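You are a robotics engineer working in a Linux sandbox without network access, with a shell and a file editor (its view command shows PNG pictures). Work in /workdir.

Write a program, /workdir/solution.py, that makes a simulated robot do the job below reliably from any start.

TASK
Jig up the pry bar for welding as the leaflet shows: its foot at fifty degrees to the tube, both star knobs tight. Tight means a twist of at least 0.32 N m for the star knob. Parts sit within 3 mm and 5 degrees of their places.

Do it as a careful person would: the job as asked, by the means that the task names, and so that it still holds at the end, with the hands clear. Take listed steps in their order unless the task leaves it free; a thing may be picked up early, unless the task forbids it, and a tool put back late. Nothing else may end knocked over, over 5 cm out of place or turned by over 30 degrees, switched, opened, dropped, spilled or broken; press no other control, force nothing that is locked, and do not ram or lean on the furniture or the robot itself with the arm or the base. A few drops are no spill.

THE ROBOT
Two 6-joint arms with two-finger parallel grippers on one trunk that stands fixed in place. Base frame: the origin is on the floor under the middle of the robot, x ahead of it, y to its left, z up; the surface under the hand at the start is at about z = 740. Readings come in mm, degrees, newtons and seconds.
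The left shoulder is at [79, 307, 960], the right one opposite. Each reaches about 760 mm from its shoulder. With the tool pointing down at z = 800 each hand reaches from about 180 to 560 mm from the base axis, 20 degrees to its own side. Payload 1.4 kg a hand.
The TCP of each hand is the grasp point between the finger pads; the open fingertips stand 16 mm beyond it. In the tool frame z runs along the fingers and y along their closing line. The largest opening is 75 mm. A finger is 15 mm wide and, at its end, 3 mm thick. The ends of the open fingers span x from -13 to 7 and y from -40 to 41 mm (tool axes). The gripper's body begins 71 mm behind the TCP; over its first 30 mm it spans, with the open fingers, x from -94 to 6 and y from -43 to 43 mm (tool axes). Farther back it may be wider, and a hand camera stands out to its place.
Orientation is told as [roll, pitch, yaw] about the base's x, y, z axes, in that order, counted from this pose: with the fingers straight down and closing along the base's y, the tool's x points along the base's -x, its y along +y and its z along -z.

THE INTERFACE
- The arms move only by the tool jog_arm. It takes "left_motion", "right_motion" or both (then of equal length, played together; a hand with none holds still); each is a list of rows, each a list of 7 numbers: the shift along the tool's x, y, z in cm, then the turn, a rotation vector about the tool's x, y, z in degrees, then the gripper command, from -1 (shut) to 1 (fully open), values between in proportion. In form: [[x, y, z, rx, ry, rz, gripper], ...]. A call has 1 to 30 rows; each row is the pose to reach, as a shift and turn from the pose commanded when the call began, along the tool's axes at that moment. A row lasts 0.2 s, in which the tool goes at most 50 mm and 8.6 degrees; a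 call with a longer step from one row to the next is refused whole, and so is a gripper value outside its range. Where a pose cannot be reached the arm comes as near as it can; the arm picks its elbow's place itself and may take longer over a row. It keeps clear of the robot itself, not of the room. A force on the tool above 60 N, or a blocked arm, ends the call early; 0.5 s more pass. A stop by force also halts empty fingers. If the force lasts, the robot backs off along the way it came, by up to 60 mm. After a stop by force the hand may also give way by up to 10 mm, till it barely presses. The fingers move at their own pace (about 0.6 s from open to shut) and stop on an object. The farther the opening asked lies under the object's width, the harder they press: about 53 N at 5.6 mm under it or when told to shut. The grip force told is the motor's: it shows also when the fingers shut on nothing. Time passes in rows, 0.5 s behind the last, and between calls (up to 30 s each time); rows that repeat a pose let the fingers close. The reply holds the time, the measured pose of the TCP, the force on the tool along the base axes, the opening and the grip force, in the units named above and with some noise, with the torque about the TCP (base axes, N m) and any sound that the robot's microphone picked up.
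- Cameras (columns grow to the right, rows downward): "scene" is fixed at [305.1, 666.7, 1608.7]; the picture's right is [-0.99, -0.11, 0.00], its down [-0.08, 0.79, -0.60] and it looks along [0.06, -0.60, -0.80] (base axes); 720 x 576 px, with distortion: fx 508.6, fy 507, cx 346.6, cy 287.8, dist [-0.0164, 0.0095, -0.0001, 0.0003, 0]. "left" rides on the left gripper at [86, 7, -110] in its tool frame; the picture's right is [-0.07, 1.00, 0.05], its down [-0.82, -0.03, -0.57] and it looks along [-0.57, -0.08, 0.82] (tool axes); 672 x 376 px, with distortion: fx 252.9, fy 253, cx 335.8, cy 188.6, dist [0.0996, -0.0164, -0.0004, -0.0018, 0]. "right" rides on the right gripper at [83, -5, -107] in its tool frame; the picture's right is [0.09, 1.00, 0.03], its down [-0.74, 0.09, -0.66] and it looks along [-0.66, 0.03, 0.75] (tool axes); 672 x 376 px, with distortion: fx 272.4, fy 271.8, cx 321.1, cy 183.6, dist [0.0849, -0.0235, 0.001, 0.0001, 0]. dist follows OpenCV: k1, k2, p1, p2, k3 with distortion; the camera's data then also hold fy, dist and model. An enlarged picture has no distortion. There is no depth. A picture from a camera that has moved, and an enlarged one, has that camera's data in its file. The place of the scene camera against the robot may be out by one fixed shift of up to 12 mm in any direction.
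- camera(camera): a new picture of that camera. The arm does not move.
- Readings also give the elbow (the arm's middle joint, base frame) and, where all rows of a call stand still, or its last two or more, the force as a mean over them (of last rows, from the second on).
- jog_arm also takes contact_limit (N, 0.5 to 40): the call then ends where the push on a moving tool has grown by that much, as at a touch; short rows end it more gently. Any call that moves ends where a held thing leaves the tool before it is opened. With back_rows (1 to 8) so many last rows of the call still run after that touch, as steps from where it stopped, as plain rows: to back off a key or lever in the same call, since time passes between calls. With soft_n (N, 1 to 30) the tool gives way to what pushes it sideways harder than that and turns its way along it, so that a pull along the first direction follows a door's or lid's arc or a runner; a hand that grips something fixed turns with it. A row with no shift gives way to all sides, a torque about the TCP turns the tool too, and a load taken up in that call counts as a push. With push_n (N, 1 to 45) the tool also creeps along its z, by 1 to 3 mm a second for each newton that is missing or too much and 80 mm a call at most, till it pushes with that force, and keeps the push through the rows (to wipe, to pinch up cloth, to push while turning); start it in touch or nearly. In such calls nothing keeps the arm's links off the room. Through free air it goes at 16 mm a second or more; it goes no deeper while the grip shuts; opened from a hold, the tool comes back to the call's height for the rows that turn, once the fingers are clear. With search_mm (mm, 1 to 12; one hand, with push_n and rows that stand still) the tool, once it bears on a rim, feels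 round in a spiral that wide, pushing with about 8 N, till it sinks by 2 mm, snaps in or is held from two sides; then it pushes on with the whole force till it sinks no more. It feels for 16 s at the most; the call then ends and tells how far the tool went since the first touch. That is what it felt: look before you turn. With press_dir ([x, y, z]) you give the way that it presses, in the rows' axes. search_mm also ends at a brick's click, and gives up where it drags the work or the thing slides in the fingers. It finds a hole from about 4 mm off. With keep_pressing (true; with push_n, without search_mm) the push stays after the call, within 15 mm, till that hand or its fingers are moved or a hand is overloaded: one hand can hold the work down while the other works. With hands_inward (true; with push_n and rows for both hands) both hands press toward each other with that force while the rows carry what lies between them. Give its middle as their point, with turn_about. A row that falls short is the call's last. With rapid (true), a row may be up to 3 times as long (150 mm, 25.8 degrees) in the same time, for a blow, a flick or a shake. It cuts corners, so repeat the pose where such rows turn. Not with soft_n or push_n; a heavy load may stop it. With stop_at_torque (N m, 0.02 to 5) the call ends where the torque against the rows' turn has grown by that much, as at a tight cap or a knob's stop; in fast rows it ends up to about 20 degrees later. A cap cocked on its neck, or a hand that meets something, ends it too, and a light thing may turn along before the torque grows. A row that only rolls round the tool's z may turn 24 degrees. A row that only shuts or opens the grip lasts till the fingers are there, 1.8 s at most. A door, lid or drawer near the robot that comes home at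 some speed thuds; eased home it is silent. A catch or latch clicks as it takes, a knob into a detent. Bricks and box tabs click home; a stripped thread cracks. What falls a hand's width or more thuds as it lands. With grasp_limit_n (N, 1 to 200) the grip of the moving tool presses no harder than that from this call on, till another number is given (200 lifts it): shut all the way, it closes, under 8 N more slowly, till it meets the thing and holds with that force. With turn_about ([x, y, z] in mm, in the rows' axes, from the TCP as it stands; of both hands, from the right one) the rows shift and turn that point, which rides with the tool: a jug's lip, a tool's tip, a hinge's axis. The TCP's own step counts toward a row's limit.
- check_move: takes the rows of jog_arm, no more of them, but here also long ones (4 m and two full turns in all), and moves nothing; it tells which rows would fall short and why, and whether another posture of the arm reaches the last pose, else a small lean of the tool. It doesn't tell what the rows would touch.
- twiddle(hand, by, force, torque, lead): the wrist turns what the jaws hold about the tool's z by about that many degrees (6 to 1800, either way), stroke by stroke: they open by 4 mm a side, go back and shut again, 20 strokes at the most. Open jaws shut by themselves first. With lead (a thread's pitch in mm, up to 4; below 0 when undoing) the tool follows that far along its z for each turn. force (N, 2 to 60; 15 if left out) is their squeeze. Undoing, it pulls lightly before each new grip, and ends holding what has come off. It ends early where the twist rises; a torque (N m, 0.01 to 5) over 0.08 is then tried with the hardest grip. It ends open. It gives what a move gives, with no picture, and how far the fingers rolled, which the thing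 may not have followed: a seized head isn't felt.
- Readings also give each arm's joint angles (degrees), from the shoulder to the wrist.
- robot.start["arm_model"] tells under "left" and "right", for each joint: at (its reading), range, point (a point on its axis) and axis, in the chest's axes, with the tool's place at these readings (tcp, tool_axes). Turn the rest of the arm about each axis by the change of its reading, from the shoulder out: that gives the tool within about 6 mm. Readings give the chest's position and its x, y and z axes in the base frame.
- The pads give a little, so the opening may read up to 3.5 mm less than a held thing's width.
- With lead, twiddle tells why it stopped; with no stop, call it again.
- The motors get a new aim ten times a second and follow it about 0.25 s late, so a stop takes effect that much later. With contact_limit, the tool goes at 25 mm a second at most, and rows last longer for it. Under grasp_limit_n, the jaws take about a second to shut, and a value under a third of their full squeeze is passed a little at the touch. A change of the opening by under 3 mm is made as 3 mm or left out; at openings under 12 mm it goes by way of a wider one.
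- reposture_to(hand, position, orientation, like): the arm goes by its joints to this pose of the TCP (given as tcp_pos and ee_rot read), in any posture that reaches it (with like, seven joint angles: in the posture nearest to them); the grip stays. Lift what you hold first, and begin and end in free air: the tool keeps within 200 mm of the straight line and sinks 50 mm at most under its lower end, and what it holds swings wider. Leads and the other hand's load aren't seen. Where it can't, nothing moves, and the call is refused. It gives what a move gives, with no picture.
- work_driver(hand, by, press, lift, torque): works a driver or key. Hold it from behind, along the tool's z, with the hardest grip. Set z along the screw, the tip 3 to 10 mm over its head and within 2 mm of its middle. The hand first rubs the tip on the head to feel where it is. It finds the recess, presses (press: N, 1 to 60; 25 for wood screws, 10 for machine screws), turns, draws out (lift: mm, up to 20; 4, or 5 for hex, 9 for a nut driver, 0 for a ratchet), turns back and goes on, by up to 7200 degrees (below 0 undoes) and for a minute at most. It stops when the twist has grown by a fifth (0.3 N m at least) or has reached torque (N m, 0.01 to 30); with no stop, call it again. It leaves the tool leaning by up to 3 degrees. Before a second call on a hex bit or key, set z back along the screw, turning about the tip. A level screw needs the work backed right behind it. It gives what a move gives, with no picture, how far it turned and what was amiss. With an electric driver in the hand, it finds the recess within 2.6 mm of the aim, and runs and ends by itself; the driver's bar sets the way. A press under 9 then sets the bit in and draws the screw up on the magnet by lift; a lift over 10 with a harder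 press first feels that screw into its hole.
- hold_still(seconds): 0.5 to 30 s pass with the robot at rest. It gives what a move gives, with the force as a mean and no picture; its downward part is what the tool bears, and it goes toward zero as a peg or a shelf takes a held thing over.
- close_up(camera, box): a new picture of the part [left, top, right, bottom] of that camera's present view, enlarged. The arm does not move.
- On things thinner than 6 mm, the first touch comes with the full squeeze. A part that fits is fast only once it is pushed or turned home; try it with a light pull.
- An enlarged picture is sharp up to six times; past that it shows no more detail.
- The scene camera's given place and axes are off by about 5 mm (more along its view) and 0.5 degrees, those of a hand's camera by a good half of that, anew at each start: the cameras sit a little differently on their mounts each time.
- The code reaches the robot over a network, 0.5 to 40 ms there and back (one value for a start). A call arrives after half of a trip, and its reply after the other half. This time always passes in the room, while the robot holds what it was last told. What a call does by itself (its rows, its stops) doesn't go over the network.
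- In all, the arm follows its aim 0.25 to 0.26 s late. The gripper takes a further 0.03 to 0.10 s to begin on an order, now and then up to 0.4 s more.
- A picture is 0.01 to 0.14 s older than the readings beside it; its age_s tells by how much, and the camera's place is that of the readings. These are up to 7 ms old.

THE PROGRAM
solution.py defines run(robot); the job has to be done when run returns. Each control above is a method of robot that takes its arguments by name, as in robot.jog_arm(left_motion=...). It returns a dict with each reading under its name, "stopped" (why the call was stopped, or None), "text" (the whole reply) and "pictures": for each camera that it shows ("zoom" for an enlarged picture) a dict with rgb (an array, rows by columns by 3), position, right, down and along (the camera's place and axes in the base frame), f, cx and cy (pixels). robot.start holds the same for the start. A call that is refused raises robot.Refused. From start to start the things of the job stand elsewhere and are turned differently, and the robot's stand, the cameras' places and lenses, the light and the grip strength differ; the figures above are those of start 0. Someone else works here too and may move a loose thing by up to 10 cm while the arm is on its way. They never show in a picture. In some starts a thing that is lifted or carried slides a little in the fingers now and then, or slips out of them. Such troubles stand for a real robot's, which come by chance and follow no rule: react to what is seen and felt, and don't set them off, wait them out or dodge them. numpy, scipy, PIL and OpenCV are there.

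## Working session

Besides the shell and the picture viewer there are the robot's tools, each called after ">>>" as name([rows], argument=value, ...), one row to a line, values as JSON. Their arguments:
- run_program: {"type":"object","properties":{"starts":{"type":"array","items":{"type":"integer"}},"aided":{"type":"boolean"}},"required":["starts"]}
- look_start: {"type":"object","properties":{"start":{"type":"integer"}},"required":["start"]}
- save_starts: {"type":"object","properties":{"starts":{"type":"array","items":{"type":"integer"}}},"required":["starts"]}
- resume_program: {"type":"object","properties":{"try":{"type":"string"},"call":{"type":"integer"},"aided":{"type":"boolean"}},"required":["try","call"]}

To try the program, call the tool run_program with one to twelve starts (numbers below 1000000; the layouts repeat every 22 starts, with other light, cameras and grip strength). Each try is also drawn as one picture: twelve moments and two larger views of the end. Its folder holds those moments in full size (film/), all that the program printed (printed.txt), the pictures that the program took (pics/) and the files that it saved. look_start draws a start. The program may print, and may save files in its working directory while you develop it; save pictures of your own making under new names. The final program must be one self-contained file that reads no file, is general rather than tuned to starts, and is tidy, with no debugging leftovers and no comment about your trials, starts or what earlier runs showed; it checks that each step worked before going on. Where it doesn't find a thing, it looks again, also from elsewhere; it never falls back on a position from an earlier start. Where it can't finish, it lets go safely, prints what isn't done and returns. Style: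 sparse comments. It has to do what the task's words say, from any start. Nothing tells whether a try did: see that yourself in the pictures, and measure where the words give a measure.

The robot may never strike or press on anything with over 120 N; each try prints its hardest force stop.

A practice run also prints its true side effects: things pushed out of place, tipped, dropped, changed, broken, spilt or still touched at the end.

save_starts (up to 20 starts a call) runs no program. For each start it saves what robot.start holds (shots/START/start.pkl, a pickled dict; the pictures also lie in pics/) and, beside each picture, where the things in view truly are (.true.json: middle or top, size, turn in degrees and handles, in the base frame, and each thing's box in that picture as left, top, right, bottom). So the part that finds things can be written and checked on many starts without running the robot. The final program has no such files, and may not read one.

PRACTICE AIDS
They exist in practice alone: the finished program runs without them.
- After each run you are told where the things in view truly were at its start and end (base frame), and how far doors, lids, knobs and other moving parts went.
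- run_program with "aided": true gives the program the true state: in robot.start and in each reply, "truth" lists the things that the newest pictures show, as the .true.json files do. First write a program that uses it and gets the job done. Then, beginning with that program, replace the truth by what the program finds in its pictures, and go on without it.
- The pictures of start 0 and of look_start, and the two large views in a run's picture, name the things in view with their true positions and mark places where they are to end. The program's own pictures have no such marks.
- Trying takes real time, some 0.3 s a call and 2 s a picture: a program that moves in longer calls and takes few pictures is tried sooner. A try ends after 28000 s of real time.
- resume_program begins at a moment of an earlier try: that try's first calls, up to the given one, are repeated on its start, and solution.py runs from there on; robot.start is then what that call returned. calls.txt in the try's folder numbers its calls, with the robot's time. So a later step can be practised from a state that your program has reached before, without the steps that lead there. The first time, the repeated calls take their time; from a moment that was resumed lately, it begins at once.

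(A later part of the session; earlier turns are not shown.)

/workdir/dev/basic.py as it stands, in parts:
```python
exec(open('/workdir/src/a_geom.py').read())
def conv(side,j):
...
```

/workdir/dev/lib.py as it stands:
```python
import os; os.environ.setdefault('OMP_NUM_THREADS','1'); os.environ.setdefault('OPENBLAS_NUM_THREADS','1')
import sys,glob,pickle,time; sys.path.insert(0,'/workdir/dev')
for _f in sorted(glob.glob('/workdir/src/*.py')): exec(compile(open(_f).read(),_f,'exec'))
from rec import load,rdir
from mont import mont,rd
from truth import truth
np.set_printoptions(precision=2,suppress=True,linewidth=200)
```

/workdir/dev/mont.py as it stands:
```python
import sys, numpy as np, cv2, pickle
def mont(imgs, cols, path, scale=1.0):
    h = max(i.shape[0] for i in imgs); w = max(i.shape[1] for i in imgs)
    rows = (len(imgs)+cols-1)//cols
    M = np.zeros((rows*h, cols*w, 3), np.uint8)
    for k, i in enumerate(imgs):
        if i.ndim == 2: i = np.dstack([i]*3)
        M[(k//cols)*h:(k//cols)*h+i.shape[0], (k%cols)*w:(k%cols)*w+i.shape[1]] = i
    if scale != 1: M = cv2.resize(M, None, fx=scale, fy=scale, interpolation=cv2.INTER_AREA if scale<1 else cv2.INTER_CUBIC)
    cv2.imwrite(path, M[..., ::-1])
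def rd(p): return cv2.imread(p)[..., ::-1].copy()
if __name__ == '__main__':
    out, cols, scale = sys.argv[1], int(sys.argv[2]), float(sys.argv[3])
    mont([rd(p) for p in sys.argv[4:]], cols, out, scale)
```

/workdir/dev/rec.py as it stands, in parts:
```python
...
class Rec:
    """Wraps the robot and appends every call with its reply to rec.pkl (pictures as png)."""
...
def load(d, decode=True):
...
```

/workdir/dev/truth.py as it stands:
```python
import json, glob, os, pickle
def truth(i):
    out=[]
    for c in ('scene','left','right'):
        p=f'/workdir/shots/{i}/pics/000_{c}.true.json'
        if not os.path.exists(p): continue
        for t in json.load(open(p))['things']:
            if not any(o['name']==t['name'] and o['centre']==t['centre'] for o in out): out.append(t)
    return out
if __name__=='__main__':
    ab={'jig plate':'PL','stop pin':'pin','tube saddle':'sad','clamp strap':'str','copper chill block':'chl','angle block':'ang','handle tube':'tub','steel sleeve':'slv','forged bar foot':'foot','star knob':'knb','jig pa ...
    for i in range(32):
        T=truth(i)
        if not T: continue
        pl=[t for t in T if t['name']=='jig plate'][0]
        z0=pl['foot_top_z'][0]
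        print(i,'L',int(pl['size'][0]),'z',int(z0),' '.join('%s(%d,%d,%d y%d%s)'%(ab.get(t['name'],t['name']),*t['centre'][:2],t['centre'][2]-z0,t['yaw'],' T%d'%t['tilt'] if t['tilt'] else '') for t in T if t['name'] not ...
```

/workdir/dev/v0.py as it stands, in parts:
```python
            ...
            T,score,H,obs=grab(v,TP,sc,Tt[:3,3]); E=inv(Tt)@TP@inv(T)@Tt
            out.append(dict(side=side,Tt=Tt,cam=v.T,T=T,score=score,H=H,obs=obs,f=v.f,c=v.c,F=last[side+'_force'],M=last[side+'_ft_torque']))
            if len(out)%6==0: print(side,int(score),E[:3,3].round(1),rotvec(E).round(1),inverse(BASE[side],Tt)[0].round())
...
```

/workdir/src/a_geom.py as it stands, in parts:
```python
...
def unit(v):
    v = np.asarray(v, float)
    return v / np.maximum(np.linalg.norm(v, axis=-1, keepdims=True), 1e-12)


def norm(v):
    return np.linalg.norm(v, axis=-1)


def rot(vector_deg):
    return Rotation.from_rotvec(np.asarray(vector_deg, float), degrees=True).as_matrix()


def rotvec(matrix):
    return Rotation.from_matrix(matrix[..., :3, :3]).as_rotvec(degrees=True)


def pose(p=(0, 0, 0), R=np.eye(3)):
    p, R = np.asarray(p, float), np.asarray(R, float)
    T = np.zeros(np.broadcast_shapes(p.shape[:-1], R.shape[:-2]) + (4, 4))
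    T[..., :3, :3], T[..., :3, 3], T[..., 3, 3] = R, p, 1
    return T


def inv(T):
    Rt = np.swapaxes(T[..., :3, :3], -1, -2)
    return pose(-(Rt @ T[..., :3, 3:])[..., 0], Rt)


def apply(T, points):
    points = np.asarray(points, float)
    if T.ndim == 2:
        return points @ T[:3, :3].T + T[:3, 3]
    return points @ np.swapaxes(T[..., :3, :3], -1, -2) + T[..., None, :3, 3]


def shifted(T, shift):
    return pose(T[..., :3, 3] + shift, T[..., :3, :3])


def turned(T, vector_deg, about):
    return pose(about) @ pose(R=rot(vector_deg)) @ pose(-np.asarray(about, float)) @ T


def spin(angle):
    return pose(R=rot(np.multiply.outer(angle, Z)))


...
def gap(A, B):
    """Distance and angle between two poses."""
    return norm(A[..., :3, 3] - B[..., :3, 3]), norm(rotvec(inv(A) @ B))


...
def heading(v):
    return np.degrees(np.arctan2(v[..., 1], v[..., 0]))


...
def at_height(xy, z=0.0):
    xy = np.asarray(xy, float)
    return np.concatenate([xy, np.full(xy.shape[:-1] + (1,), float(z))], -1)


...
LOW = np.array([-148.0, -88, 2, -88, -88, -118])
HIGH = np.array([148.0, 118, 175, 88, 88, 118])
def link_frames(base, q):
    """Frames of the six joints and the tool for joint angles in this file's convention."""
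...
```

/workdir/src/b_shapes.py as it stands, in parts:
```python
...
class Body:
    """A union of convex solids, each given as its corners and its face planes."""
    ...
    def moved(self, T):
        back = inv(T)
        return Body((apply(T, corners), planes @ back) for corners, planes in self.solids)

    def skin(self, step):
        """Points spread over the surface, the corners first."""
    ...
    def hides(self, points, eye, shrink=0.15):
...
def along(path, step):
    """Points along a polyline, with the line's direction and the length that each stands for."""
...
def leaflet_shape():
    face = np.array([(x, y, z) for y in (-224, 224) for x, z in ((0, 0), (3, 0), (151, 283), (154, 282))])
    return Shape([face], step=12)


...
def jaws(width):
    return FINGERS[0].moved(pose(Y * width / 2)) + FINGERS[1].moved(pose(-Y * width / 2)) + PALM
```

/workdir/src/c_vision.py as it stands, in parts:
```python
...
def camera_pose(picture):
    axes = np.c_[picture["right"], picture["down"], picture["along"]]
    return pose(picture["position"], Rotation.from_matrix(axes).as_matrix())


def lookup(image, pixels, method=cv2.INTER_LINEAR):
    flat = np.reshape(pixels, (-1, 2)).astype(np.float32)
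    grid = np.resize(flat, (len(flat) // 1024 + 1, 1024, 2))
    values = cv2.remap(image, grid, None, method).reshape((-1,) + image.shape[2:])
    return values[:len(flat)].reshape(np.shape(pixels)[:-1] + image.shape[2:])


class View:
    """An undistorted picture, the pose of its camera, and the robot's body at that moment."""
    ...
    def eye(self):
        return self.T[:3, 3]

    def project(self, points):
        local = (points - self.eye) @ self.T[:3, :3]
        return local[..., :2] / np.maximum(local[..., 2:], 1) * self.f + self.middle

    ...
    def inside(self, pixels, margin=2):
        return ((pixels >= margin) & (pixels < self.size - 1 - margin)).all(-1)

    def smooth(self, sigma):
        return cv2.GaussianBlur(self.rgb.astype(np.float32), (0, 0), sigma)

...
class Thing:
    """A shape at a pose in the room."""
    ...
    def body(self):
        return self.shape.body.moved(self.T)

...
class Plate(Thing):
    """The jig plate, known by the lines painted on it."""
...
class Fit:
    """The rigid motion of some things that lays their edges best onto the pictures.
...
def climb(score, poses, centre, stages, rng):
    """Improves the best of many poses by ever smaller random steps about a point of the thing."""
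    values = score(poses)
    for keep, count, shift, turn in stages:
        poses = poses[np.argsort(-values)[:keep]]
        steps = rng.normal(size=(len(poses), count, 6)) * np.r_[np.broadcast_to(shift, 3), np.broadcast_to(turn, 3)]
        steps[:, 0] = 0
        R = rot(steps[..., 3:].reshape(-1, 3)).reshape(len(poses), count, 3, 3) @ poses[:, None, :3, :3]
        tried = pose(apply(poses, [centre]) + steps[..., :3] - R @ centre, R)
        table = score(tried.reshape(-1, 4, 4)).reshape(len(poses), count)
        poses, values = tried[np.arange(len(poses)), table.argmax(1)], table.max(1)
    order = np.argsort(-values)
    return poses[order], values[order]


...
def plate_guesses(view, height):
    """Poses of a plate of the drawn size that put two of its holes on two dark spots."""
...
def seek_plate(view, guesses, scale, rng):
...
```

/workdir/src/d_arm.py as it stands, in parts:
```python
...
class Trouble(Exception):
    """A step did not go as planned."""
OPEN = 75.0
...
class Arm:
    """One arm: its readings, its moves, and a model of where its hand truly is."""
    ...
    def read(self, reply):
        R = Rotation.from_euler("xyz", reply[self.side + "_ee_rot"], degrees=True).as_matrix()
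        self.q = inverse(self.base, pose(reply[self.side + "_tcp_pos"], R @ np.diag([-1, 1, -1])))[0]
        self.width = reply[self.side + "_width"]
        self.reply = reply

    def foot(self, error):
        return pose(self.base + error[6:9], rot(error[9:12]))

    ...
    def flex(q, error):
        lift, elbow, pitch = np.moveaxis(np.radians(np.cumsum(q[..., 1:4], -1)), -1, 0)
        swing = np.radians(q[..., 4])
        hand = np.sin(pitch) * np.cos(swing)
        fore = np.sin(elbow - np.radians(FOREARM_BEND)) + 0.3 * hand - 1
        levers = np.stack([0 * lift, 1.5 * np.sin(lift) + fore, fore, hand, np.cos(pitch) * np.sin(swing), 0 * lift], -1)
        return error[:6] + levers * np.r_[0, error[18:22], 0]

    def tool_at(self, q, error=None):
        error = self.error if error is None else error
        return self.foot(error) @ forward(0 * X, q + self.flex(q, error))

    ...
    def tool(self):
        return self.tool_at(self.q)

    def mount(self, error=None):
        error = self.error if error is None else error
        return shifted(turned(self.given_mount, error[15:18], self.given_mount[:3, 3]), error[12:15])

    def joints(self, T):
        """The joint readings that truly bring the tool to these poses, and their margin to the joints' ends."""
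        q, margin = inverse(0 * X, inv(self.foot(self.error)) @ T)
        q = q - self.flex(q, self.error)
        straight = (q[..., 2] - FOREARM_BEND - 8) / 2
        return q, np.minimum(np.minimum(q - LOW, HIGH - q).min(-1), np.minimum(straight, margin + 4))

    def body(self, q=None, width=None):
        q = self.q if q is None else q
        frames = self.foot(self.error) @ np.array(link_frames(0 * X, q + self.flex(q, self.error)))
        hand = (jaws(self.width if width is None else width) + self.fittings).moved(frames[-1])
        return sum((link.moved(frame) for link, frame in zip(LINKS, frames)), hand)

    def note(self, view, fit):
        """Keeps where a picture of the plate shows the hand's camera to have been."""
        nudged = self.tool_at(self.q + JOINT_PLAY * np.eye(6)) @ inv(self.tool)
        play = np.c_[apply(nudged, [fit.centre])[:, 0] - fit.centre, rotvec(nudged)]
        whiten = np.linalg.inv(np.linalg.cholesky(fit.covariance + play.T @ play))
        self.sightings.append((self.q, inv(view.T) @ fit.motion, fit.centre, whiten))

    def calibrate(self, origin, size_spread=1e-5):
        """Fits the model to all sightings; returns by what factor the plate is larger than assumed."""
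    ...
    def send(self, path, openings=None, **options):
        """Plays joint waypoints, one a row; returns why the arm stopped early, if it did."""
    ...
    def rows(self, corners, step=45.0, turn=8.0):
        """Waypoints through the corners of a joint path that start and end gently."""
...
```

```bash
cd /workdir && cat > src/e_room.py <<'EOF'


# -------------------------------------------------------------------- room

BENCH_GUESS = 740.0
AREA = np.array([(150.0, -580), (800, 790)])
ELBOW_ROOM = np.array([(-330.0, -680), (950, 950)])
FINGER_SKIN = np.vstack([Body.of(FINGER[0]).skin(3.5), Body.of(*FINGER[1:]).skin(7)])
PALM_SKIN = PALM.skin(11)
LINK_SKINS = [link.skin(28) for link in LINKS]


def jaw_points(width):
    finger = FINGER_SKIN + Y * width / 2
    return np.vstack([finger, finger * (1, -1, 1), PALM_SKIN])


class Room:
    """The two arms, the cameras, and all that is known to stand on the bench."""

    def __init__(self, robot):
        self.robot, self.rng = robot, np.random.default_rng(0)
        self.arms = [Arm(robot, "left"), Arm(robot, "right")]
        picture = robot.start["pictures"]["scene"]
        self.scene = View(picture, camera_pose(picture), None)
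        self.bench = BENCH_GUESS
        self.plate, self.fixtures, self.parts = None, [], []
        for arm in self.arms:
            arm.fitting_points = arm.fittings.skin(11)
            arm.outline = (jaws(OPEN) + arm.fittings).skin(18)
        self.berths = {arm: self.choose_berth(arm) for arm in self.arms}

    def other(self, arm):
        return self.arms[arm is self.arms[0]]

    def standing(self, *left_out):
        """The solids of everything on the bench."""
        left_out += tuple(arm.load for arm in self.arms)
        return Body(s for thing in self.fixtures + self.parts if thing not in left_out for s in thing.body.solids)

    def robot_body(self):
        return self.arms[0].body() + self.arms[1].body() + TRUNK

    def in_the_way_of(self, arm):
        other = self.other(arm)
        carried = other.load.shape.body.moved(other.tool @ other.grip) if other.load else Body()
        return self.standing() + other.body() + carried + TRUNK

    def clearance(self, arm, q, obstacles, floor=None, limit=40.0):
        """How far the arm and its load stay from everything, itself included, in each of these postures."""
        q = np.reshape(q, (-1, 6))
        frames = arm.foot(arm.error) @ np.array(link_frames(0 * X, q + arm.flex(q, arm.error)))
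        outline = np.vstack([arm.outline, apply(arm.grip, arm.load.shape.skin)]) if arm.load else arm.outline
        hand = apply(frames[-1], outline)
        points = np.concatenate([hand] + [apply(frames[i], LINK_SKINS[i]) for i in (2, 3)], 1)
        room = np.minimum(points[..., :2].min(1) - ELBOW_ROOM[0], ELBOW_ROOM[1] - points[..., :2].max(1)).min(1)
        gaps = [obstacles.distance(points, limit).min(1), room + limit / 2,
                points[..., 2].min(1) - (self.bench if floor is None else floor)]
        gaps += [LINKS[i].distance(apply(inv(frames[i]), hand), limit).min(1) + 10 for i in range(3)]
        return np.min(gaps, 0)

    def travel(self, arm, goal, margin=25.0):
        """Takes the arm to a posture along a path that touches nothing."""
        obstacles, start = self.in_the_way_of(arm), arm.q
        ends = arm.tool_at(np.array([start, goal]))
        snug = np.minimum(self.clearance(arm, [start, goal], obstacles), margin)
        known = {}

        def free(a, b):
            key = a.tobytes() + b.tobytes()
            if key not in known:
                q = np.linspace(a, b, 3 + int(np.abs(b - a) @ (6, 6, 5, 3, 3, 2) / 25))
                distance, angle = gap(ends[:, None], arm.tool_at(q)[None])
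                need = np.minimum(snug[:, None] - 3 + 0.12 * distance + 0.1 * angle, margin).min(0)
                known[key] = (self.clearance(arm, q, obstacles) >= need).all()
            return known[key]

        def raised(q, T, height):
            up, spare = arm.joints(shifted(T, height * Z))
            return up if spare > 1 else np.clip(q - (0, height / 7, 0, 0, 0, 0), LOW + 2, HIGH - 2)

        def routes():
            yield [goal]
            for height in (50, 110, 180):
                yield [raised(start, ends[0], height), raised(goal, ends[1], height), goal]
            for attempt in range(150):
                share = self.rng.uniform(0, 1, 6)
                via = start + share * (goal - start) + (0, -20, 5, 0, 0, 0) + self.rng.normal(0, 8 + attempt / 5, 6)
                heights = self.rng.choice([0, 50, 110], 2)
                yield [raised(start, ends[0], heights[0]), np.clip(via, np.maximum(LOW, (-999, -999, 25, -999, -999, -999)) + 4, HIGH - 4),
                       raised(goal, ends[1], heights[1]), goal]

        for route in routes():
            if all(free(a, b) for a, b in zip([start] + route, route)):
                return arm.move(route)
        raise Trouble(f"the {arm.side} arm finds no free path")

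    def choose_berth(self, arm):
        """A posture beside the robot that hides little of the bench from the scene camera."""
        q = self.rng.uniform((45, -60, 90, 20, 0, -60), (135, 40, 160, 80, 0, 60), (120, 6)) * (arm.sign, 1, 1, 1, 1, 1)
        tips = arm.tool_at(q)[:, :3, 3]
        q = q[(self.clearance(arm, q, TRUNK, self.bench + 130) > 39) & (norm((tips - arm.base)[:, :2]) < 340)]
        spots = at_height(self.rng.normal((470, 110), (130, 280), (250, 2)), self.bench)
        return min(q, key=lambda a: arm.body(a).hides(spots, self.scene.eye, -15).mean() + abs(a[0]) / 2000)

    def park(self, arm):
        if np.abs(arm.q - self.berths[arm]).max() > 3:
            self.travel(arm, self.berths[arm])

    def picture(self, arm, frame):
        """A close-up by an arm's camera, or by the scene camera if no arm is given."""
        reply = self.robot.close_up(camera=arm.side if arm else "scene", box=[float(v) for v in np.ravel(frame)])
        return View(reply["pictures"]["zoom"], self.camera(arm).T, self.robot_body())

    def camera(self, arm):
        if arm is None:
            return self.scene
        arm.lens.T = arm.tool @ arm.mount()
        return arm.lens

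    def picture_of(self, arm, points, border=8.0):
        """A close-up of these points with a border in mm, or None if the camera does not face them."""
        lens = self.camera(arm)
        pixels = lens.project(points)
        border = border * lens.f / norm(points - lens.eye).min() + 3
        low, high = np.clip([pixels.min(0) - border, pixels.max(0) + border], 0, lens.size)
        if (high - low).min() < border:
            return None
        half = lens.size / 2 * max(((high - low) / lens.size).max(), 1 / 7)
        middle = np.clip((low + high) / 2, half, lens.size - half)
        return self.picture(arm, [middle - half, middle + half])

    def viewpoints(self, arm, target, distance, slant, count=1500, above=17.0):
        """Postures in which the hand's camera sees the target over its fingers."""
        angles = self.rng.uniform((-180, 180 - slant[1], -180), (180, 180 - slant[0], 180), (count, 3))
        R = Rotation.from_euler("ZYZ", angles, degrees=True).as_matrix()
        cameras = pose(target - R[..., 2] * self.rng.uniform(*distance, (count, 1)), R @ rot(-above * X))
        q, margin = arm.joints(cameras @ inv(arm.mount()))
        return q[margin > 5], cameras[margin > 5, :3, 3]

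    def go_to_first(self, arm, postures, floor):
        """Goes to the first of these postures that is free and can be reached."""
        obstacles = self.in_the_way_of(arm)
        free = (q for q in postures[:150] if self.clearance(arm, q, obstacles, floor)[0] > 30)
        for q in itertools.islice(free, 3):
            try:
                self.travel(arm, q)
                return True
            except Trouble:
                continue
        return False

    def find_plate(self):
        """Finds the plate in the scene camera, and levels the room's frame on it."""
        height = BENCH_GUESS + PLATE_TOP
        for xs, ys in (((270, 720), (-220, 470)), ((180, 760), (-450, 200)), ((180, 760), (0, 700))):
            view = self.picture_of(None, box(xs, ys, [height]))
            guesses = plate_guesses(view, height) if view else []
            if not len(guesses):
                continue
            rough = seek_plate(view, guesses, 1.0, self.rng)
            view = self.picture_of(None, apply(rough.T, MARK_POINTS)) or view
            fit = Fit([Plate(rough.T, 1.0)], [view], spread=(20, 5), reaches=(6, 3, 1.5))
            if fit.found[0] > 500:
                scale = (view.eye[2] - height) / (view.eye[2] - fit.T[2, 3])
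                seen = pose(view.eye + (fit.T[:3, 3] - view.eye) * scale, fit.T[:3, :3])
                level = pose(seen[:3, 3]) @ spin(heading(seen[:3, 0]))
                self.scene.T = level @ inv(seen) @ self.scene.T
                self.plate = Plate(level, scale)
                self.fixtures.append(self.plate)
                return
        raise Trouble("the jig plate is not to be seen")

    def find_leaflet(self):
        view = self.picture(None, [(0, 0), self.scene.size])
        light = view.smooth(1.5).min(2)
        paper = (light > 0.72 * np.percentile(lookup(light, view.project(
            self.rng.uniform((650, -150, self.bench), (900, 400, self.bench + 200), (2000, 3)))), 90)).astype(np.float32)
        paper = cv2.blur(paper, (5, 5))
        shape = leaflet_shape()
        up = unit(shape.corners.max(0) * (1, 0, 1))

        def border(inset):
            path = [(150, 224 - inset), (inset, 224 - inset), (inset, inset - 224), (150, inset - 224)]
            return along([a * up + y * Y for a, y in path], 14)[0]

        inner, outer = border(7), border(-12)

        def score(poses):
            a, b = view.project(apply(poses, inner)), view.project(apply(poses, outer))
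            return lookup(paper, a).mean(1) - (lookup(paper, b) + 0.3 * ~view.inside(b)).mean(1)

        places = self.rng.uniform((480, -200, self.bench), (900, 450, self.bench), (12000, 3))
        guesses = pose(places) @ spin(self.rng.uniform(-45, 45, len(places)))
        stages = [(60, 60, (10, 10, 0), (0, 0, 3)), (10, 100, (4, 4, 0), (0, 0, 1.2))]
        self.fixtures.append(Thing("leaflet", shape, climb(score, guesses, 0 * X, stages, self.rng)[0][0]))

    def sight_plate(self, arm, lost=False):
        """Looks at the plate through the hand's camera and improves the arm's model by it."""
        plate = self.plate
        view = self.picture_of(arm, apply(plate.T, MARK_POINTS * plate.scale), 40 if lost else 5)
        if view is None:
            return None
        if lost:
            turns, shifts = self.rng.normal(0, 3.2, (6000, 3)), self.rng.normal(0, 8, (6000, 3))
            share = self.rng.uniform(0, 1.5, (6000, 1))
            guesses = shifted(turned(plate.T, turns * share, arm.tool[:3, 3]), shifts * share)
            fit = seek_plate(view, guesses, plate.scale, self.rng)
            fit.motion = fit.T @ inv(plate.T)
        else:
            fit = Fit([plate], [view], self.standing(), (3, 1), (3, 1.5, 1))
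        if fit.found[0] < (300 if lost else 80) or fit.support < 0.45:
            return None
        arm.note(view, fit)
        return fit

    def learn_arms(self):
        """Looks at the plate from several sides to learn each arm's errors and the plate's size."""
        origin, factors = self.plate.T[:3, 3], []
        for arm in self.arms:
            tried = []
            while len(arm.sightings) < 8 and len(tried) < 16:
                q, _ = self.viewpoints(arm, origin, (230, 400), (5, 50), 4000, 12)
                q = q[np.abs(q[:, 4]) < 55]
                novelty = norm((q[:, None] - tried) * (2, 1, 1, 1, 1.5, 0.6)).min(1) if tried else -norm(q[:, 4:])
                order = np.argsort(-novelty)
                reached = self.go_to_first(arm, q[order], self.bench + 75)
                tried.append(arm.q if reached else q[order[0]])
                if reached and self.sight_plate(arm, lost=True):
                    factor = arm.calibrate(origin, 0.015)
            if len(arm.sightings) < 4:
                raise Trouble(f"the {arm.side} hand's camera does not find the plate")
            factors.append(factor)
            self.park(arm)
        return factors

    def rescale(self, factor):
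        origin = self.plate.T[:3, 3]

        def grown(T):
            return pose(origin + (T[:3, 3] - origin) * factor, T[:3, :3])

        self.scene.T = grown(self.scene.T)
        self.plate = self.fixtures[0] = Plate(self.plate.T, self.plate.scale * factor)
        self.bench = origin[2] - PLATE_TOP * self.plate.scale
        for arm in self.arms:
            arm.sightings = [(q, inv(grown(inv(seen))), *rest) for q, seen, *rest in arm.sightings]
            arm.calibrate(origin)
EOF
python - <<'EOF'
s=open('/workdir/src/a_geom.py').read()
s=s.replace('''    return Rotation.from_rotvec(np.asarray(vector_deg, float), degrees=True).as_matrix()
''','''    vectors = np.array(vector_deg, float)
    return Rotation.from_rotvec(vectors.reshape(-1, 3), degrees=True).as_matrix().reshape(vectors.shape + (3,))
''')
s=s.replace('''    return Rotation.from_matrix(matrix[..., :3, :3]).as_rotvec(degrees=True)
''','''    matrices = matrix[..., :3, :3]
    return Rotation.from_matrix(matrices.reshape(-1, 3, 3)).as_rotvec(degrees=True).reshape(matrices.shape[:-1])
''')
open('/workdir/src/a_geom.py','w').write(s)
s=open('/workdir/src/c_vision.py').read()
s=s.replace("rot(steps[..., 3:].reshape(-1, 3)).reshape(len(poses), count, 3, 3)","rot(steps[..., 3:])")
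open('/workdir/src/c_vision.py','w').write(s)
s=open('/workdir/src/d_arm.py').read()
s+='''
    def move(self, corners, **options):
        stopped = self.send(self.rows(corners, *((30, 6) if self.load else ())), **options)
        if stopped:
            raise Trouble(f"the {self.side} arm was stopped: {stopped}")
'''
open('/workdir/src/d_arm.py','w').write(s)
EOF
cat > solution.py <<'EOF'
exec(open('/workdir/dev/lib.py').read())
from rec import Rec
def run(robot):
    robot=Rec(robot); log=open('log.txt','w',buffering=1); t0=time.time(); c0=time.process_time()
    def say(*a): print('%4d %4d %4d'%(time.time()-t0,time.process_time()-c0,robot.n),*a,file=log)
    R=Room(robot); out=[]
    pic=R.picture
    def picture(arm,frame):
        v=pic(arm,frame); out.append(dict(tag=tag,side=arm.side if arm else None,qs=[a.q for a in R.arms],ws=[a.width for a in R.arms],T=v.T,f=v.f,cx=v.middle[0]+.5,cy=v.middle[1]+.5,png=cv2.imencode('.png',v.rgb)[1])); return v
    R.picture=picture
    for a in R.arms: R.park(a)
    tag='plate'; R.find_plate(); tag='leaflet'; R.find_leaflet(); say('plate',R.plate.scale)
    tag='cal'; f=R.learn_arms(); say('factors',f,np.array(f)*R.plate.scale*400); R.rescale(np.mean(f))
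    for a in R.arms: say(a.error)
    tag='scene'
    for x in (150,475):
        for y in (-580,-237,105,447): R.picture_of(None,box((x,x+325),(y,y+343),[R.bench+20]),0)
    tag='text'; R.picture_of(None,R.fixtures[1].body.solids[0][0])
    for a in R.arms:
        spots=[(300,330),(330,600),(560,580),(560,330),(330,100),(450,450)] if a.side=='left' else [(300,-420),(580,-400),(580,-130),(540,60),(300,-130),(450,-260)]
        for k,s in enumerate(spots):
            q,_=R.viewpoints(a,at_height(s,R.bench),(300,340),(15,35) if k<5 else (35,45))
            if not R.go_to_first(a,q[np.argsort(np.abs(q[:,4])+np.abs(q[:,5]-(0 if k<5 else 80))*.5)],R.bench+75): say('no view',s); continue
            tag='full'; R.picture(a,[0,0,672,376]); tag='tile'; R.picture(a,[0,0,346,194]); R.picture(a,[326,0,672,194])
            if k in (1,2,3):
                tag='finger'
                if k>1: a.send([a.aim]*3,(0,0,40,20)[k])
                R.picture_of(a,apply(a.tool,box((-30,6),(-48,48),(-11,16))),3)
                a.opening=75
        R.park(a)
    say('done')
    pickle.dump(dict(views=out,scene=R.scene.T,plate=(R.plate.T,R.plate.scale),leaflet=R.fixtures[1].T,arms=[dict(error=a.error,sightings=a.sightings) for a in R.arms]),open('survey.pkl','wb'))
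EOF
```

```text
(no output)
```

>>> run_program(starts=[12,17], aided=true)

```text
start 12: the program crashed; ended at 0 s after 0 calls; force stops 0; side effects: none; picture: runs/011_start12/film.png
truly, at the start (base frame, mm): jig plate middle [403.0, 225.0, 780.0], turned -89.0 degrees; stop pin middle [286.0, -116.0, 761.0], turned 56.0 degrees; stop pin middle [342.0, -221.0, 761.0], turned 180.0 degrees; stop pin middle [594.0, -162.0, 761.0], turned 97.0 degrees; tube saddle middle [288.0, -236.0, 759.0], turned 179.0 degrees; clamp strap middle [270.0, 537.0, 775.0], turned 97.0 degrees; tube saddle middle [307.0, 477.0, 765.0], turned 5.0 degrees; clamp strap middle [263.0, 600.0, 775.0], turned 97.0 degrees; copper chill block middle [229.0, 468.0, 758.0], turned 140.0 degrees; angle block middle [378.0, 600.0, 764.0], turned 97.0 degrees; handle tube middle [512.0, -114.0, 774.0], turned 94.0 degrees; steel sleeve middle [396.0, -197.0, 768.0], turned 28.0 degrees; forged bar foot middle [394.0, -66.0, 773.0], turned 9.0 degrees; star knob middle [445.0, -199.0, 762.0], turned 76.0 degrees; star knob middle [448.0, -255.0, 762.0], turned 159.0 degrees; jig parts board middle [343.0, 545.0, 765.0], turned 97.0 degrees
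truly, at the end (base frame, mm): jig plate middle [403.0, 225.0, 780.0], turned -89.0 degrees; stop pin middle [286.0, -116.0, 761.0], turned 56.0 degrees; stop pin middle [342.0, -221.0, 761.0], turned 180.0 degrees; stop pin middle [594.0, -162.0, 761.0], turned 97.0 degrees; tube saddle middle [288.0, -236.0, 759.0], turned 179.0 degrees; clamp strap middle [270.0, 537.0, 775.0], turned 97.0 degrees; tube saddle middle [307.0, 477.0, 765.0], turned 5.0 degrees; clamp strap middle [263.0, 600.0, 775.0], turned 97.0 degrees; copper chill block middle [229.0, 468.0, 758.0], turned 140.0 degrees; angle block middle [378.0, 600.0, 764.0], turned 97.0 degrees; handle tube middle [512.0, -114.0, 774.0], turned 94.0 degrees; steel sleeve middle [396.0, -197.0, 768.0], turned 28.0 degrees; forged bar foot middle [394.0, -66.0, 773.0], turned 9.0 degrees; star knob middle [445.0, -199.0, 762.0], turned 76.0 degrees; star knob middle [448.0, -255.0, 762.0], turned 159.0 degrees; jig parts board middle [343.0, 545.0, 765.0], turned 97.0 degrees
Traceback (most recent call last):
  File "solution.py", line 6, in run
    R=Room(robot); out=[]
  File "/workdir/src/e_room.py", line 31, in __init__
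    self.berths = {arm: self.choose_berth(arm) for arm in self.arms}
                        ~~~~~~~~~~~~~~~~~^^^^^
  File "/workdir/src/e_room.py", line 104, in choose_berth
    return min(q, key=lambda a: arm.body(a).hides(spots, self.scene.eye, -15).mean() + abs(a[0]) / 2000)
ValueError: min() iterable argument is empty

start 17: the program crashed; ended at 0 s after 0 calls; force stops 0; side effects: none; picture: runs/011_start17/film.png
truly, at the start (base frame, mm): jig plate middle [458.0, 80.0, 788.0], turned -85.0 degrees; stop pin middle [348.0, -185.0, 770.0], turned 171.0 degrees; stop pin middle [676.0, -238.0, 770.0], turned -61.0 degrees; stop pin middle [371.0, -341.0, 770.0], turned 97.0 degrees; tube saddle middle [460.0, -137.0, 762.0], turned -67.0 degrees; clamp strap middle [587.0, -251.0, 783.0], turned -79.0 degrees; tube saddle middle [548.0, -197.0, 773.0], turned 101.0 degrees; clamp strap middle [648.0, -302.0, 763.0], turned -93.0 degrees; copper chill block middle [621.0, -184.0, 767.0], turned 87.0 degrees; angle block middle [488.0, -318.0, 772.0], turned -79.0 degrees; handle tube middle [360.0, 467.0, 783.0], turned -176.0 degrees; steel sleeve middle [376.0, 363.0, 777.0], turned 109.0 degrees; forged bar foot middle [319.0, 363.0, 782.0], turned 141.0 degrees; star knob middle [429.0, 350.0, 771.0], turned 6.0 degrees; star knob middle [511.0, 391.0, 771.0], turned 167.0 degrees; bar parts board middle [380.0, 400.0, 761.0], turned -82.0 degrees
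truly, at the end (base frame, mm): jig plate middle [458.0, 80.0, 788.0], turned -85.0 degrees; stop pin middle [348.0, -185.0, 770.0], turned 171.0 degrees; stop pin middle [676.0, -238.0, 770.0], turned -61.0 degrees; stop pin middle [371.0, -341.0, 770.0], turned 97.0 degrees; tube saddle middle [460.0, -137.0, 762.0], turned -67.0 degrees; clamp strap middle [587.0, -251.0, 783.0], turned -79.0 degrees; tube saddle middle [548.0, -197.0, 773.0], turned 101.0 degrees; clamp strap middle [648.0, -302.0, 763.0], turned -93.0 degrees; copper chill block middle [621.0, -184.0, 767.0], turned 87.0 degrees; angle block middle [488.0, -318.0, 772.0], turned -79.0 degrees; handle tube middle [360.0, 467.0, 783.0], turned -176.0 degrees; steel sleeve middle [376.0, 363.0, 777.0], turned 109.0 degrees; forged bar foot middle [319.0, 363.0, 782.0], turned 141.0 degrees; star knob middle [429.0, 350.0, 771.0], turned 6.0 degrees; star knob middle [511.0, 391.0, 771.0], turned 167.0 degrees; bar parts board middle [380.0, 400.0, 761.0], turned -82.0 degrees
Traceback (most recent call last):
  File "solution.py", line 6, in run
    R=Room(robot); out=[]
  File "/workdir/src/e_room.py", line 31, in __init__
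    self.berths = {arm: self.choose_berth(arm) for arm in self.arms}
                        ~~~~~~~~~~~~~~~~~^^^^^
  File "/workdir/src/e_room.py", line 104, in choose_berth
    return min(q, key=lambda a: arm.body(a).hides(spots, self.scene.eye, -15).mean() + abs(a[0]) / 2000)
ValueError: min() iterable argument is empty
```

```bash
cd /workdir && cat runs/011*/log.txt
```

```text
(no output)
```

```bash
cd /workdir && python - <<'EOF'
s=open('/workdir/src/e_room.py').read()
s=s.replace('''        gaps += [LINKS[i].distance(apply(inv(frames[i]), hand), limit).min(1) + 10 for i in range(3)]
''','''        far_out = hand[:, norm(outline + TOOL) > 80]
        gaps += [LINKS[i].distance(apply(inv(frames[i]), far_out), limit).min(1) + 15 for i in range(3)]
''')
open('/workdir/src/e_room.py','w').write(s)
EOF
cat > dev/mock.py <<'EOF'
from lib import *
class Mock:
    """Kinematic stand-in for the robot (no pictures, no physics)."""
    class Refused(Exception): pass
    def __init__(s,i):
        s.start=pickle.load(open(f'/workdir/shots/{i}/start.pkl','rb')) if isinstance(i,int) else i; s.n=0; s.rows=0
        s.T={d:pose(s.start[d+'_tcp_pos'],Rotation.from_euler('xyz',s.start[d+'_ee_rot'],degrees=True).as_matrix()@np.diag([-1,1,-1.])) for d in ('left','right')}; s.w={'left':75,'right':75}
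    def reply(s):
        r=dict(stopped=None,text='',time=s.rows*.2+s.n*.5)
        for d,T in s.T.items():
            r.update({d+'_tcp_pos':T[:3,3],d+'_ee_rot':Rotation.from_matrix(T[:3,:3]@np.diag([-1,1,-1.])).as_euler('xyz',degrees=True),d+'_width':s.w[d],d+'_force':np.zeros(3),d+'_mean force':np.zeros(3),d+'_ft_torque':np.zeros(3),d+'_gripper_force':0})
        return r
    def jog_arm(s,**k):
        s.n+=1
        for d in s.T:
            if d+'_motion' in k:
                m=np.array(k[d+'_motion']); D=np.concatenate([np.eye(4)[None],pose(m[:,:3]*10,rot(m[:,3:6]))]); a,b=gap(D[:-1],D[1:]); s.rows+=len(m)
                assert len(m)<=30 and a.max()<=50 and b.max()<=8.6,(a.max(),b.max())
                s.T[d]=s.T[d]@D[-1]; s.w[d]=37.5*(m[-1,6]+1)
        return s.reply()
EOF
cat > dev/t2.py <<'EOF'
from mock import *
for i in (12,17,20,8):
    t=time.time(); m=Mock(i); R=Room(m); print(list(R.berths.values()),len(R.arms[0].outline),len(jaw_points(10)),[len(s) for s in LINK_SKINS],time.time()-t)
    for a in R.arms: R.park(a)
    pl=[t for t in truth(i) if t['name']=='jig plate'][0]; R.plate=Plate(pose(pl['centre'][:2]+[764])@spin(pl['yaw']),1); R.fixtures=[R.plate]
    R.sight_plate=lambda a,lost: a.sightings.append(a.q) or True
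    for a in R.arms: a.calibrate=lambda *k:1
    R.learn_arms(); print(m.n,m.rows,time.time()-t)
print(np.array(R.arms[1].sightings))
EOF
python dev/t2.py
```

```text
[array([ 72.59, -36.86, 135.55,  35.88,   0.  , -27.52]), array([-45.78, -29.09, 122.74,  41.72,   0.  , -56.46])] 244 1122 [76, 176, 171, 78] 0.11646413803100586
24 425 0.4640650749206543
[array([122.17, -56.64, 141.08,  30.54,   0.  ,   4.98]), array([-45.78, -29.09, 122.74,  41.72,   0.  , -56.46])] 244 1122 [76, 176, 171, 78] 0.11521053314208984
25 442 0.46534204483032227
[array([ 53.53, -59.51, 112.6 ,  79.44,   0.  ,  39.68]), array([-45.78, -29.09, 122.74,  41.72,   0.  , -56.46])] 244 1122 [76, 176, 171, 78] 0.10842180252075195
24 389 0.38322949409484863
[array([ 53.53, -59.51, 112.6 ,  79.44,   0.  ,  39.68]), array([-45.78, -29.09, 122.74,  41.72,   0.  , -56.46])] 245 1122 [76, 176, 171, 78] 0.11214590072631836
26 401 0.4297523498535156
[[  35.36   33.67   69.57   68.63   -3.1    -1.17]
 [  64.03   -8.35  138.83   15.93   40.79  -99.71]
 [   6.58    0.62  154.56  -22.38  -44.23  112.22]
 [   0.33   41.24   82.35   58.14  -54.73  109.24]
 [  19.18   -1.66  127.32   22.35  -16.91 -108.94]
 [  68.84   49.5    58.46   81.56   49.06 -100.71]
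 [  46.49   -3.43  127.21   20.75    8.44   96.44]
 [  65.08   21.49  100.45   50.89   37.43   -2.54]]
```

```bash
cd /workdir && sed -i 's/self.rng.uniform((45, -60, 90, 20, 0, -60)/self.rng.uniform((60, -60, 90, 20, 0, -60)/' src/e_room.py
```

```text
(no output)
```

>>> run_program(starts=[12,17], aided=true)

```text
start 12: the program crashed; ended at 96 s after 40 calls; force stops 0; side effects: none; picture: runs/012_start12/film.png
truly, at the start (base frame, mm): jig plate middle [403.0, 225.0, 780.0], turned -89.0 degrees; stop pin middle [286.0, -116.0, 761.0], turned 56.0 degrees; stop pin middle [342.0, -221.0, 761.0], turned 180.0 degrees; stop pin middle [594.0, -162.0, 761.0], turned 97.0 degrees; tube saddle middle [288.0, -236.0, 759.0], turned 179.0 degrees; clamp strap middle [270.0, 537.0, 775.0], turned 97.0 degrees; tube saddle middle [307.0, 477.0, 765.0], turned 5.0 degrees; clamp strap middle [263.0, 600.0, 775.0], turned 97.0 degrees; copper chill block middle [229.0, 468.0, 758.0], turned 140.0 degrees; angle block middle [378.0, 600.0, 764.0], turned 97.0 degrees; handle tube middle [512.0, -114.0, 774.0], turned 94.0 degrees; steel sleeve middle [396.0, -197.0, 768.0], turned 28.0 degrees; forged bar foot middle [394.0, -66.0, 773.0], turned 9.0 degrees; star knob middle [445.0, -199.0, 762.0], turned 76.0 degrees; star knob middle [448.0, -255.0, 762.0], turned 159.0 degrees; jig parts board middle [343.0, 545.0, 765.0], turned 97.0 degrees
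truly, at the end (base frame, mm): jig plate middle [403.0, 225.0, 780.0], turned -89.0 degrees; stop pin middle [286.0, -116.0, 761.0], turned 56.0 degrees; stop pin middle [342.0, -221.0, 761.0], turned 180.0 degrees; stop pin middle [594.0, -162.0, 761.0], turned 97.0 degrees; tube saddle middle [288.0, -236.0, 759.0], turned 179.0 degrees; clamp strap middle [270.0, 537.0, 775.0], turned 97.0 degrees; tube saddle middle [307.0, 477.0, 765.0], turned 5.0 degrees; clamp strap middle [263.0, 600.0, 775.0], turned 97.0 degrees; copper chill block middle [229.0, 468.0, 758.0], turned 140.0 degrees; angle block middle [378.0, 600.0, 764.0], turned 97.0 degrees; handle tube middle [512.0, -114.0, 774.0], turned 94.0 degrees; steel sleeve middle [396.0, -197.0, 768.0], turned 28.0 degrees; forged bar foot middle [394.0, -66.0, 773.0], turned 9.0 degrees; star knob middle [445.0, -199.0, 762.0], turned 76.0 degrees; star knob middle [448.0, -255.0, 762.0], turned 159.0 degrees; bar parts board middle [460.0, -134.0, 752.0], turned -173.0 degrees
Traceback (most recent call last):
  File "solution.py", line 13, in run
    tag='cal'; f=R.learn_arms(); say('factors',f,np.array(f)*R.plate.scale*400); R.rescale(np.mean(f))
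                 ~~~~~~~~~~~~^^
  File "/workdir/src/e_room.py", line 233, in learn_arms
    raise Trouble(f"the {arm.side} hand's camera does not find the plate")
<run_path>.Trouble: the left hand's camera does not find the plate

start 17: the program crashed; ended at 95 s after 41 calls; force stops 0; side effects: none; picture: runs/012_start17/film.png
truly, at the start (base frame, mm): jig plate middle [458.0, 80.0, 788.0], turned -85.0 degrees; stop pin middle [348.0, -185.0, 770.0], turned 171.0 degrees; stop pin middle [676.0, -238.0, 770.0], turned -61.0 degrees; stop pin middle [371.0, -341.0, 770.0], turned 97.0 degrees; tube saddle middle [460.0, -137.0, 762.0], turned -67.0 degrees; clamp strap middle [587.0, -251.0, 783.0], turned -79.0 degrees; tube saddle middle [548.0, -197.0, 773.0], turned 101.0 degrees; clamp strap middle [648.0, -302.0, 763.0], turned -93.0 degrees; copper chill block middle [621.0, -184.0, 767.0], turned 87.0 degrees; angle block middle [488.0, -318.0, 772.0], turned -79.0 degrees; handle tube middle [360.0, 467.0, 783.0], turned -176.0 degrees; steel sleeve middle [376.0, 363.0, 777.0], turned 109.0 degrees; forged bar foot middle [319.0, 363.0, 782.0], turned 141.0 degrees; star knob middle [429.0, 350.0, 771.0], turned 6.0 degrees; star knob middle [511.0, 391.0, 771.0], turned 167.0 degrees; bar parts board middle [380.0, 400.0, 761.0], turned -82.0 degrees
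truly, at the end (base frame, mm): jig plate middle [458.0, 80.0, 788.0], turned -85.0 degrees; stop pin middle [348.0, -185.0, 770.0], turned 171.0 degrees; stop pin middle [676.0, -238.0, 770.0], turned -61.0 degrees; stop pin middle [371.0, -341.0, 770.0], turned 97.0 degrees; tube saddle middle [460.0, -137.0, 762.0], turned -67.0 degrees; clamp strap middle [587.0, -251.0, 783.0], turned -79.0 degrees; tube saddle middle [548.0, -197.0, 773.0], turned 101.0 degrees; clamp strap middle [648.0, -302.0, 763.0], turned -93.0 degrees; copper chill block middle [621.0, -184.0, 767.0], turned 87.0 degrees; angle block middle [488.0, -318.0, 772.0], turned -79.0 degrees; handle tube middle [360.0, 467.0, 783.0], turned -176.0 degrees; steel sleeve middle [376.0, 363.0, 777.0], turned 109.0 degrees; forged bar foot middle [319.0, 363.0, 782.0], turned 141.0 degrees; star knob middle [429.0, 350.0, 771.0], turned 6.0 degrees; star knob middle [511.0, 391.0, 771.0], turned 167.0 degrees; leaflet middle [768.0, 129.0, 892.0], turned -86.0 degrees
Traceback (most recent call last):
  File "solution.py", line 13, in run
    tag='cal'; f=R.learn_arms(); say('factors',f,np.array(f)*R.plate.scale*400); R.rescale(np.mean(f))
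                 ~~~~~~~~~~~~^^
  File "/workdir/src/e_room.py", line 233, in learn_arms
    raise Trouble(f"the {arm.side} hand's camera does not find the plate")
<run_path>.Trouble: the left hand's camera does not find the plate
```

```bash
cd /workdir && cat runs/012*/log.txt
```

```text
   6    0    5 plate 0.9695657080348145
   6    0    5 plate 0.92028944784046
```

```bash
cd /workdir && python - <<'EOF'
s=open('/workdir/src/e_room.py').read()
s=s.replace('''    def robot_body(self):
        return self.arms[0].body() + self.arms[1].body() + TRUNK

''','')
s=s.replace('''        return View(reply["pictures"]["zoom"], self.camera(arm).T, self.robot_body())''','''        robot_body = sum((a.body(fittings=a is not arm) for a in self.arms), TRUNK)
        return View(reply["pictures"]["zoom"], self.camera(arm).T, robot_body)''')
open('/workdir/src/e_room.py','w').write(s)
s=open('/workdir/src/d_arm.py').read()
s=s.replace("def body(self, q=None, width=None):","def body(self, q=None, fittings=True):")
s=s.replace("(jaws(self.width if width is None else width) + self.fittings)","(jaws(self.width) + (self.fittings if fittings else Body()))")
open('/workdir/src/d_arm.py','w').write(s)
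EOF
cat >> dev/rec.py <<'EOF'
class End(BaseException): pass
class Replay:
    """Feeds a recording back to the program; ends where the program asks for something else."""
    class Refused(Exception): pass
    def __init__(s,d,stop=10**9,strict=True):
        s.L=load(d,False); s.n=0; s.stop=stop; s.strict=strict; s.start=s._get(0); s.real=0
    def _get(s,i):
        r=s.L[i][2]
        if isinstance(r,str): raise s.Refused(r)
        s.last=dict(r,pictures={k:dict(p,rgb=cv2.imdecode(p['rgb'],1)) for k,p in r['pictures'].items()}); return s.last
    def __getattr__(s,name):
        def call(**kw):
            if s.n+1>=min(len(s.L),s.stop+1): raise End('end at %d'%s.n)
            n,k,_=s.L[s.n+1]
            same=n==name and k.keys()==kw.keys() and all(k[a]==kw[a] if isinstance(k[a],str) else (not s.strict or np.shape(k[a])==np.shape(kw[a]) and np.allclose(k[a],kw[a],atol=8 if a=='box' else .3)) for a in k)
            if not same: raise End('diverged at %d: %s %s'%(s.n+1,name,n))
            s.n+=1; return s._get(s.n)
        return call
EOF
cat > dev/t2.py <<'EOF'
from lib import *
from rec import *
for d in sorted(glob.glob('runs/012*')):
    R=Room(Replay(d,strict=False))
    for a in R.arms: R.park(a)
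    R.find_plate(); R.find_leaflet(); l=R.fixtures[1]; print(apply(l.T,[103,0,141]),heading(l.T[:3,0]))
    sp=R.sight_plate
    def f(a,lost):
        r=sp(a,lost); print(r and (int(r.found[0]),round(r.support,2),apply(r.motion,a.tool[:3,3])-a.tool[:3,3],rotvec(r.motion))); return r
    R.sight_plate=f
    try: R.learn_arms()
    except End as e: print(e)
    print(R.arms[0].error,R.plate.scale*400*(1+.015*R.arms[0].error[-1]))
EOF
python dev/t2.py
```

```text
[681.61 328.02 881.  ] -4.284492100607259
(1038, np.float64(0.89), array([ 6.82, -7.43, -3.19]), array([-0.57, -3.47,  2.23]))
(1210, np.float64(0.91), array([-3.77, -1.38, -0.36]), array([0.78, 0.18, 0.15]))
(983, np.float64(0.85), array([ 0.99, -1.38,  5.34]), array([-1.96, -0.34, -0.51]))
diverged at 14: close_up jog_arm
[-0.31  1.58  0.17  2.96  0.27  1.92  5.55  6.4   5.45  0.51 -1.16 -0.14 -0.75 -0.15  0.84  0.55 -0.08  0.04 -0.33  0.    0.1   0.81  0.65] 391.5902756438183
[753.28 132.56 881.  ] 4.611406476800774
(802, np.float64(0.83), array([15.19,  5.42, 15.65]), array([ 2.23,  2.92, -1.9 ]))
(1135, np.float64(0.82), array([ 0.21, -2.88, -2.56]), array([-0.27,  0.85,  0.15]))
diverged at 12: jog_arm close_up
[ -0.16  -0.48   0.61  -3.96   0.79  -2.28 -22.64   5.68 -13.7    0.55  -0.1   -0.07   0.76  -1.51   0.22   0.04  -0.06   0.02   0.15  -0.    -0.13   0.07  -0.05] 367.8218993553559
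```

>>> run_program(starts=[12,17], aided=true)

```text
start 12: the program ran to its end; ended at 162 s after 114 calls; force stops 0; side effects: none; picture: runs/013_start12/film.png
truly, at the start (base frame, mm): jig plate middle [403.0, 225.0, 780.0], turned -89.0 degrees; stop pin middle [286.0, -116.0, 761.0], turned 56.0 degrees; stop pin middle [342.0, -221.0, 761.0], turned 180.0 degrees; stop pin middle [594.0, -162.0, 761.0], turned 97.0 degrees; tube saddle middle [288.0, -236.0, 759.0], turned 179.0 degrees; clamp strap middle [270.0, 537.0, 775.0], turned 97.0 degrees; tube saddle middle [307.0, 477.0, 765.0], turned 5.0 degrees; clamp strap middle [263.0, 600.0, 775.0], turned 97.0 degrees; copper chill block middle [229.0, 468.0, 758.0], turned 140.0 degrees; angle block middle [378.0, 600.0, 764.0], turned 97.0 degrees; handle tube middle [512.0, -114.0, 774.0], turned 94.0 degrees; steel sleeve middle [396.0, -197.0, 768.0], turned 28.0 degrees; forged bar foot middle [394.0, -66.0, 773.0], turned 9.0 degrees; star knob middle [445.0, -199.0, 762.0], turned 76.0 degrees; star knob middle [448.0, -255.0, 762.0], turned 159.0 degrees; jig parts board middle [343.0, 545.0, 765.0], turned 97.0 degrees
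truly, at the end (base frame, mm): jig plate middle [403.0, 225.0, 780.0], turned -89.0 degrees; stop pin middle [286.0, -116.0, 761.0], turned 56.0 degrees; stop pin middle [342.0, -221.0, 761.0], turned 180.0 degrees; stop pin middle [594.0, -162.0, 761.0], turned 97.0 degrees; tube saddle middle [288.0, -236.0, 759.0], turned 179.0 degrees; clamp strap middle [270.0, 537.0, 775.0], turned 97.0 degrees; tube saddle middle [307.0, 477.0, 765.0], turned 5.0 degrees; clamp strap middle [263.0, 600.0, 775.0], turned 97.0 degrees; copper chill block middle [229.0, 468.0, 758.0], turned 140.0 degrees; angle block middle [378.0, 600.0, 764.0], turned 97.0 degrees; handle tube middle [512.0, -114.0, 774.0], turned 94.0 degrees; steel sleeve middle [396.0, -197.0, 768.0], turned 28.0 degrees; forged bar foot middle [394.0, -66.0, 773.0], turned 9.0 degrees; star knob middle [445.0, -199.0, 762.0], turned 76.0 degrees; star knob middle [448.0, -255.0, 762.0], turned 159.0 degrees; jig parts board middle [343.0, 545.0, 765.0], turned 97.0 degrees

start 17: the program ran to its end; ended at 129 s after 110 calls; force stops 0; side effects: none; picture: runs/013_start17/film.png
truly, at the start (base frame, mm): jig plate middle [458.0, 80.0, 788.0], turned -85.0 degrees; stop pin middle [348.0, -185.0, 770.0], turned 171.0 degrees; stop pin middle [676.0, -238.0, 770.0], turned -61.0 degrees; stop pin middle [371.0, -341.0, 770.0], turned 97.0 degrees; tube saddle middle [460.0, -137.0, 762.0], turned -67.0 degrees; clamp strap middle [587.0, -251.0, 783.0], turned -79.0 degrees; tube saddle middle [548.0, -197.0, 773.0], turned 101.0 degrees; clamp strap middle [648.0, -302.0, 763.0], turned -93.0 degrees; copper chill block middle [621.0, -184.0, 767.0], turned 87.0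 degrees; angle block middle [488.0, -318.0, 772.0], turned -79.0 degrees; handle tube middle [360.0, 467.0, 783.0], turned -176.0 degrees; steel sleeve middle [376.0, 363.0, 777.0], turned 109.0 degrees; forged bar foot middle [319.0, 363.0, 782.0], turned 141.0 degrees; star knob middle [429.0, 350.0, 771.0], turned 6.0 degrees; star knob middle [511.0, 391.0, 771.0], turned 167.0 degrees; bar parts board middle [380.0, 400.0, 761.0], turned -82.0 degrees
truly, at the end (base frame, mm): jig plate middle [458.0, 80.0, 788.0], turned -85.0 degrees; stop pin middle [348.0, -185.0, 770.0], turned 171.0 degrees; stop pin middle [676.0, -238.0, 770.0], turned -61.0 degrees; stop pin middle [371.0, -341.0, 770.0], turned 97.0 degrees; tube saddle middle [460.0, -137.0, 762.0], turned -67.0 degrees; clamp strap middle [587.0, -251.0, 783.0], turned -79.0 degrees; tube saddle middle [548.0, -197.0, 773.0], turned 101.0 degrees; clamp strap middle [648.0, -302.0, 763.0], turned -93.0 degrees; copper chill block middle [621.0, -184.0, 767.0], turned 87.0 degrees; angle block middle [488.0, -318.0, 772.0], turned -79.0 degrees; handle tube middle [360.0, 467.0, 783.0], turned -176.0 degrees; steel sleeve middle [376.0, 363.0, 777.0], turned 109.0 degrees; forged bar foot middle [319.0, 363.0, 782.0], turned 141.0 degrees; star knob middle [429.0, 350.0, 771.0], turned 6.0 degrees; star knob middle [511.0, 391.0, 771.0], turned 167.0 degrees
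```

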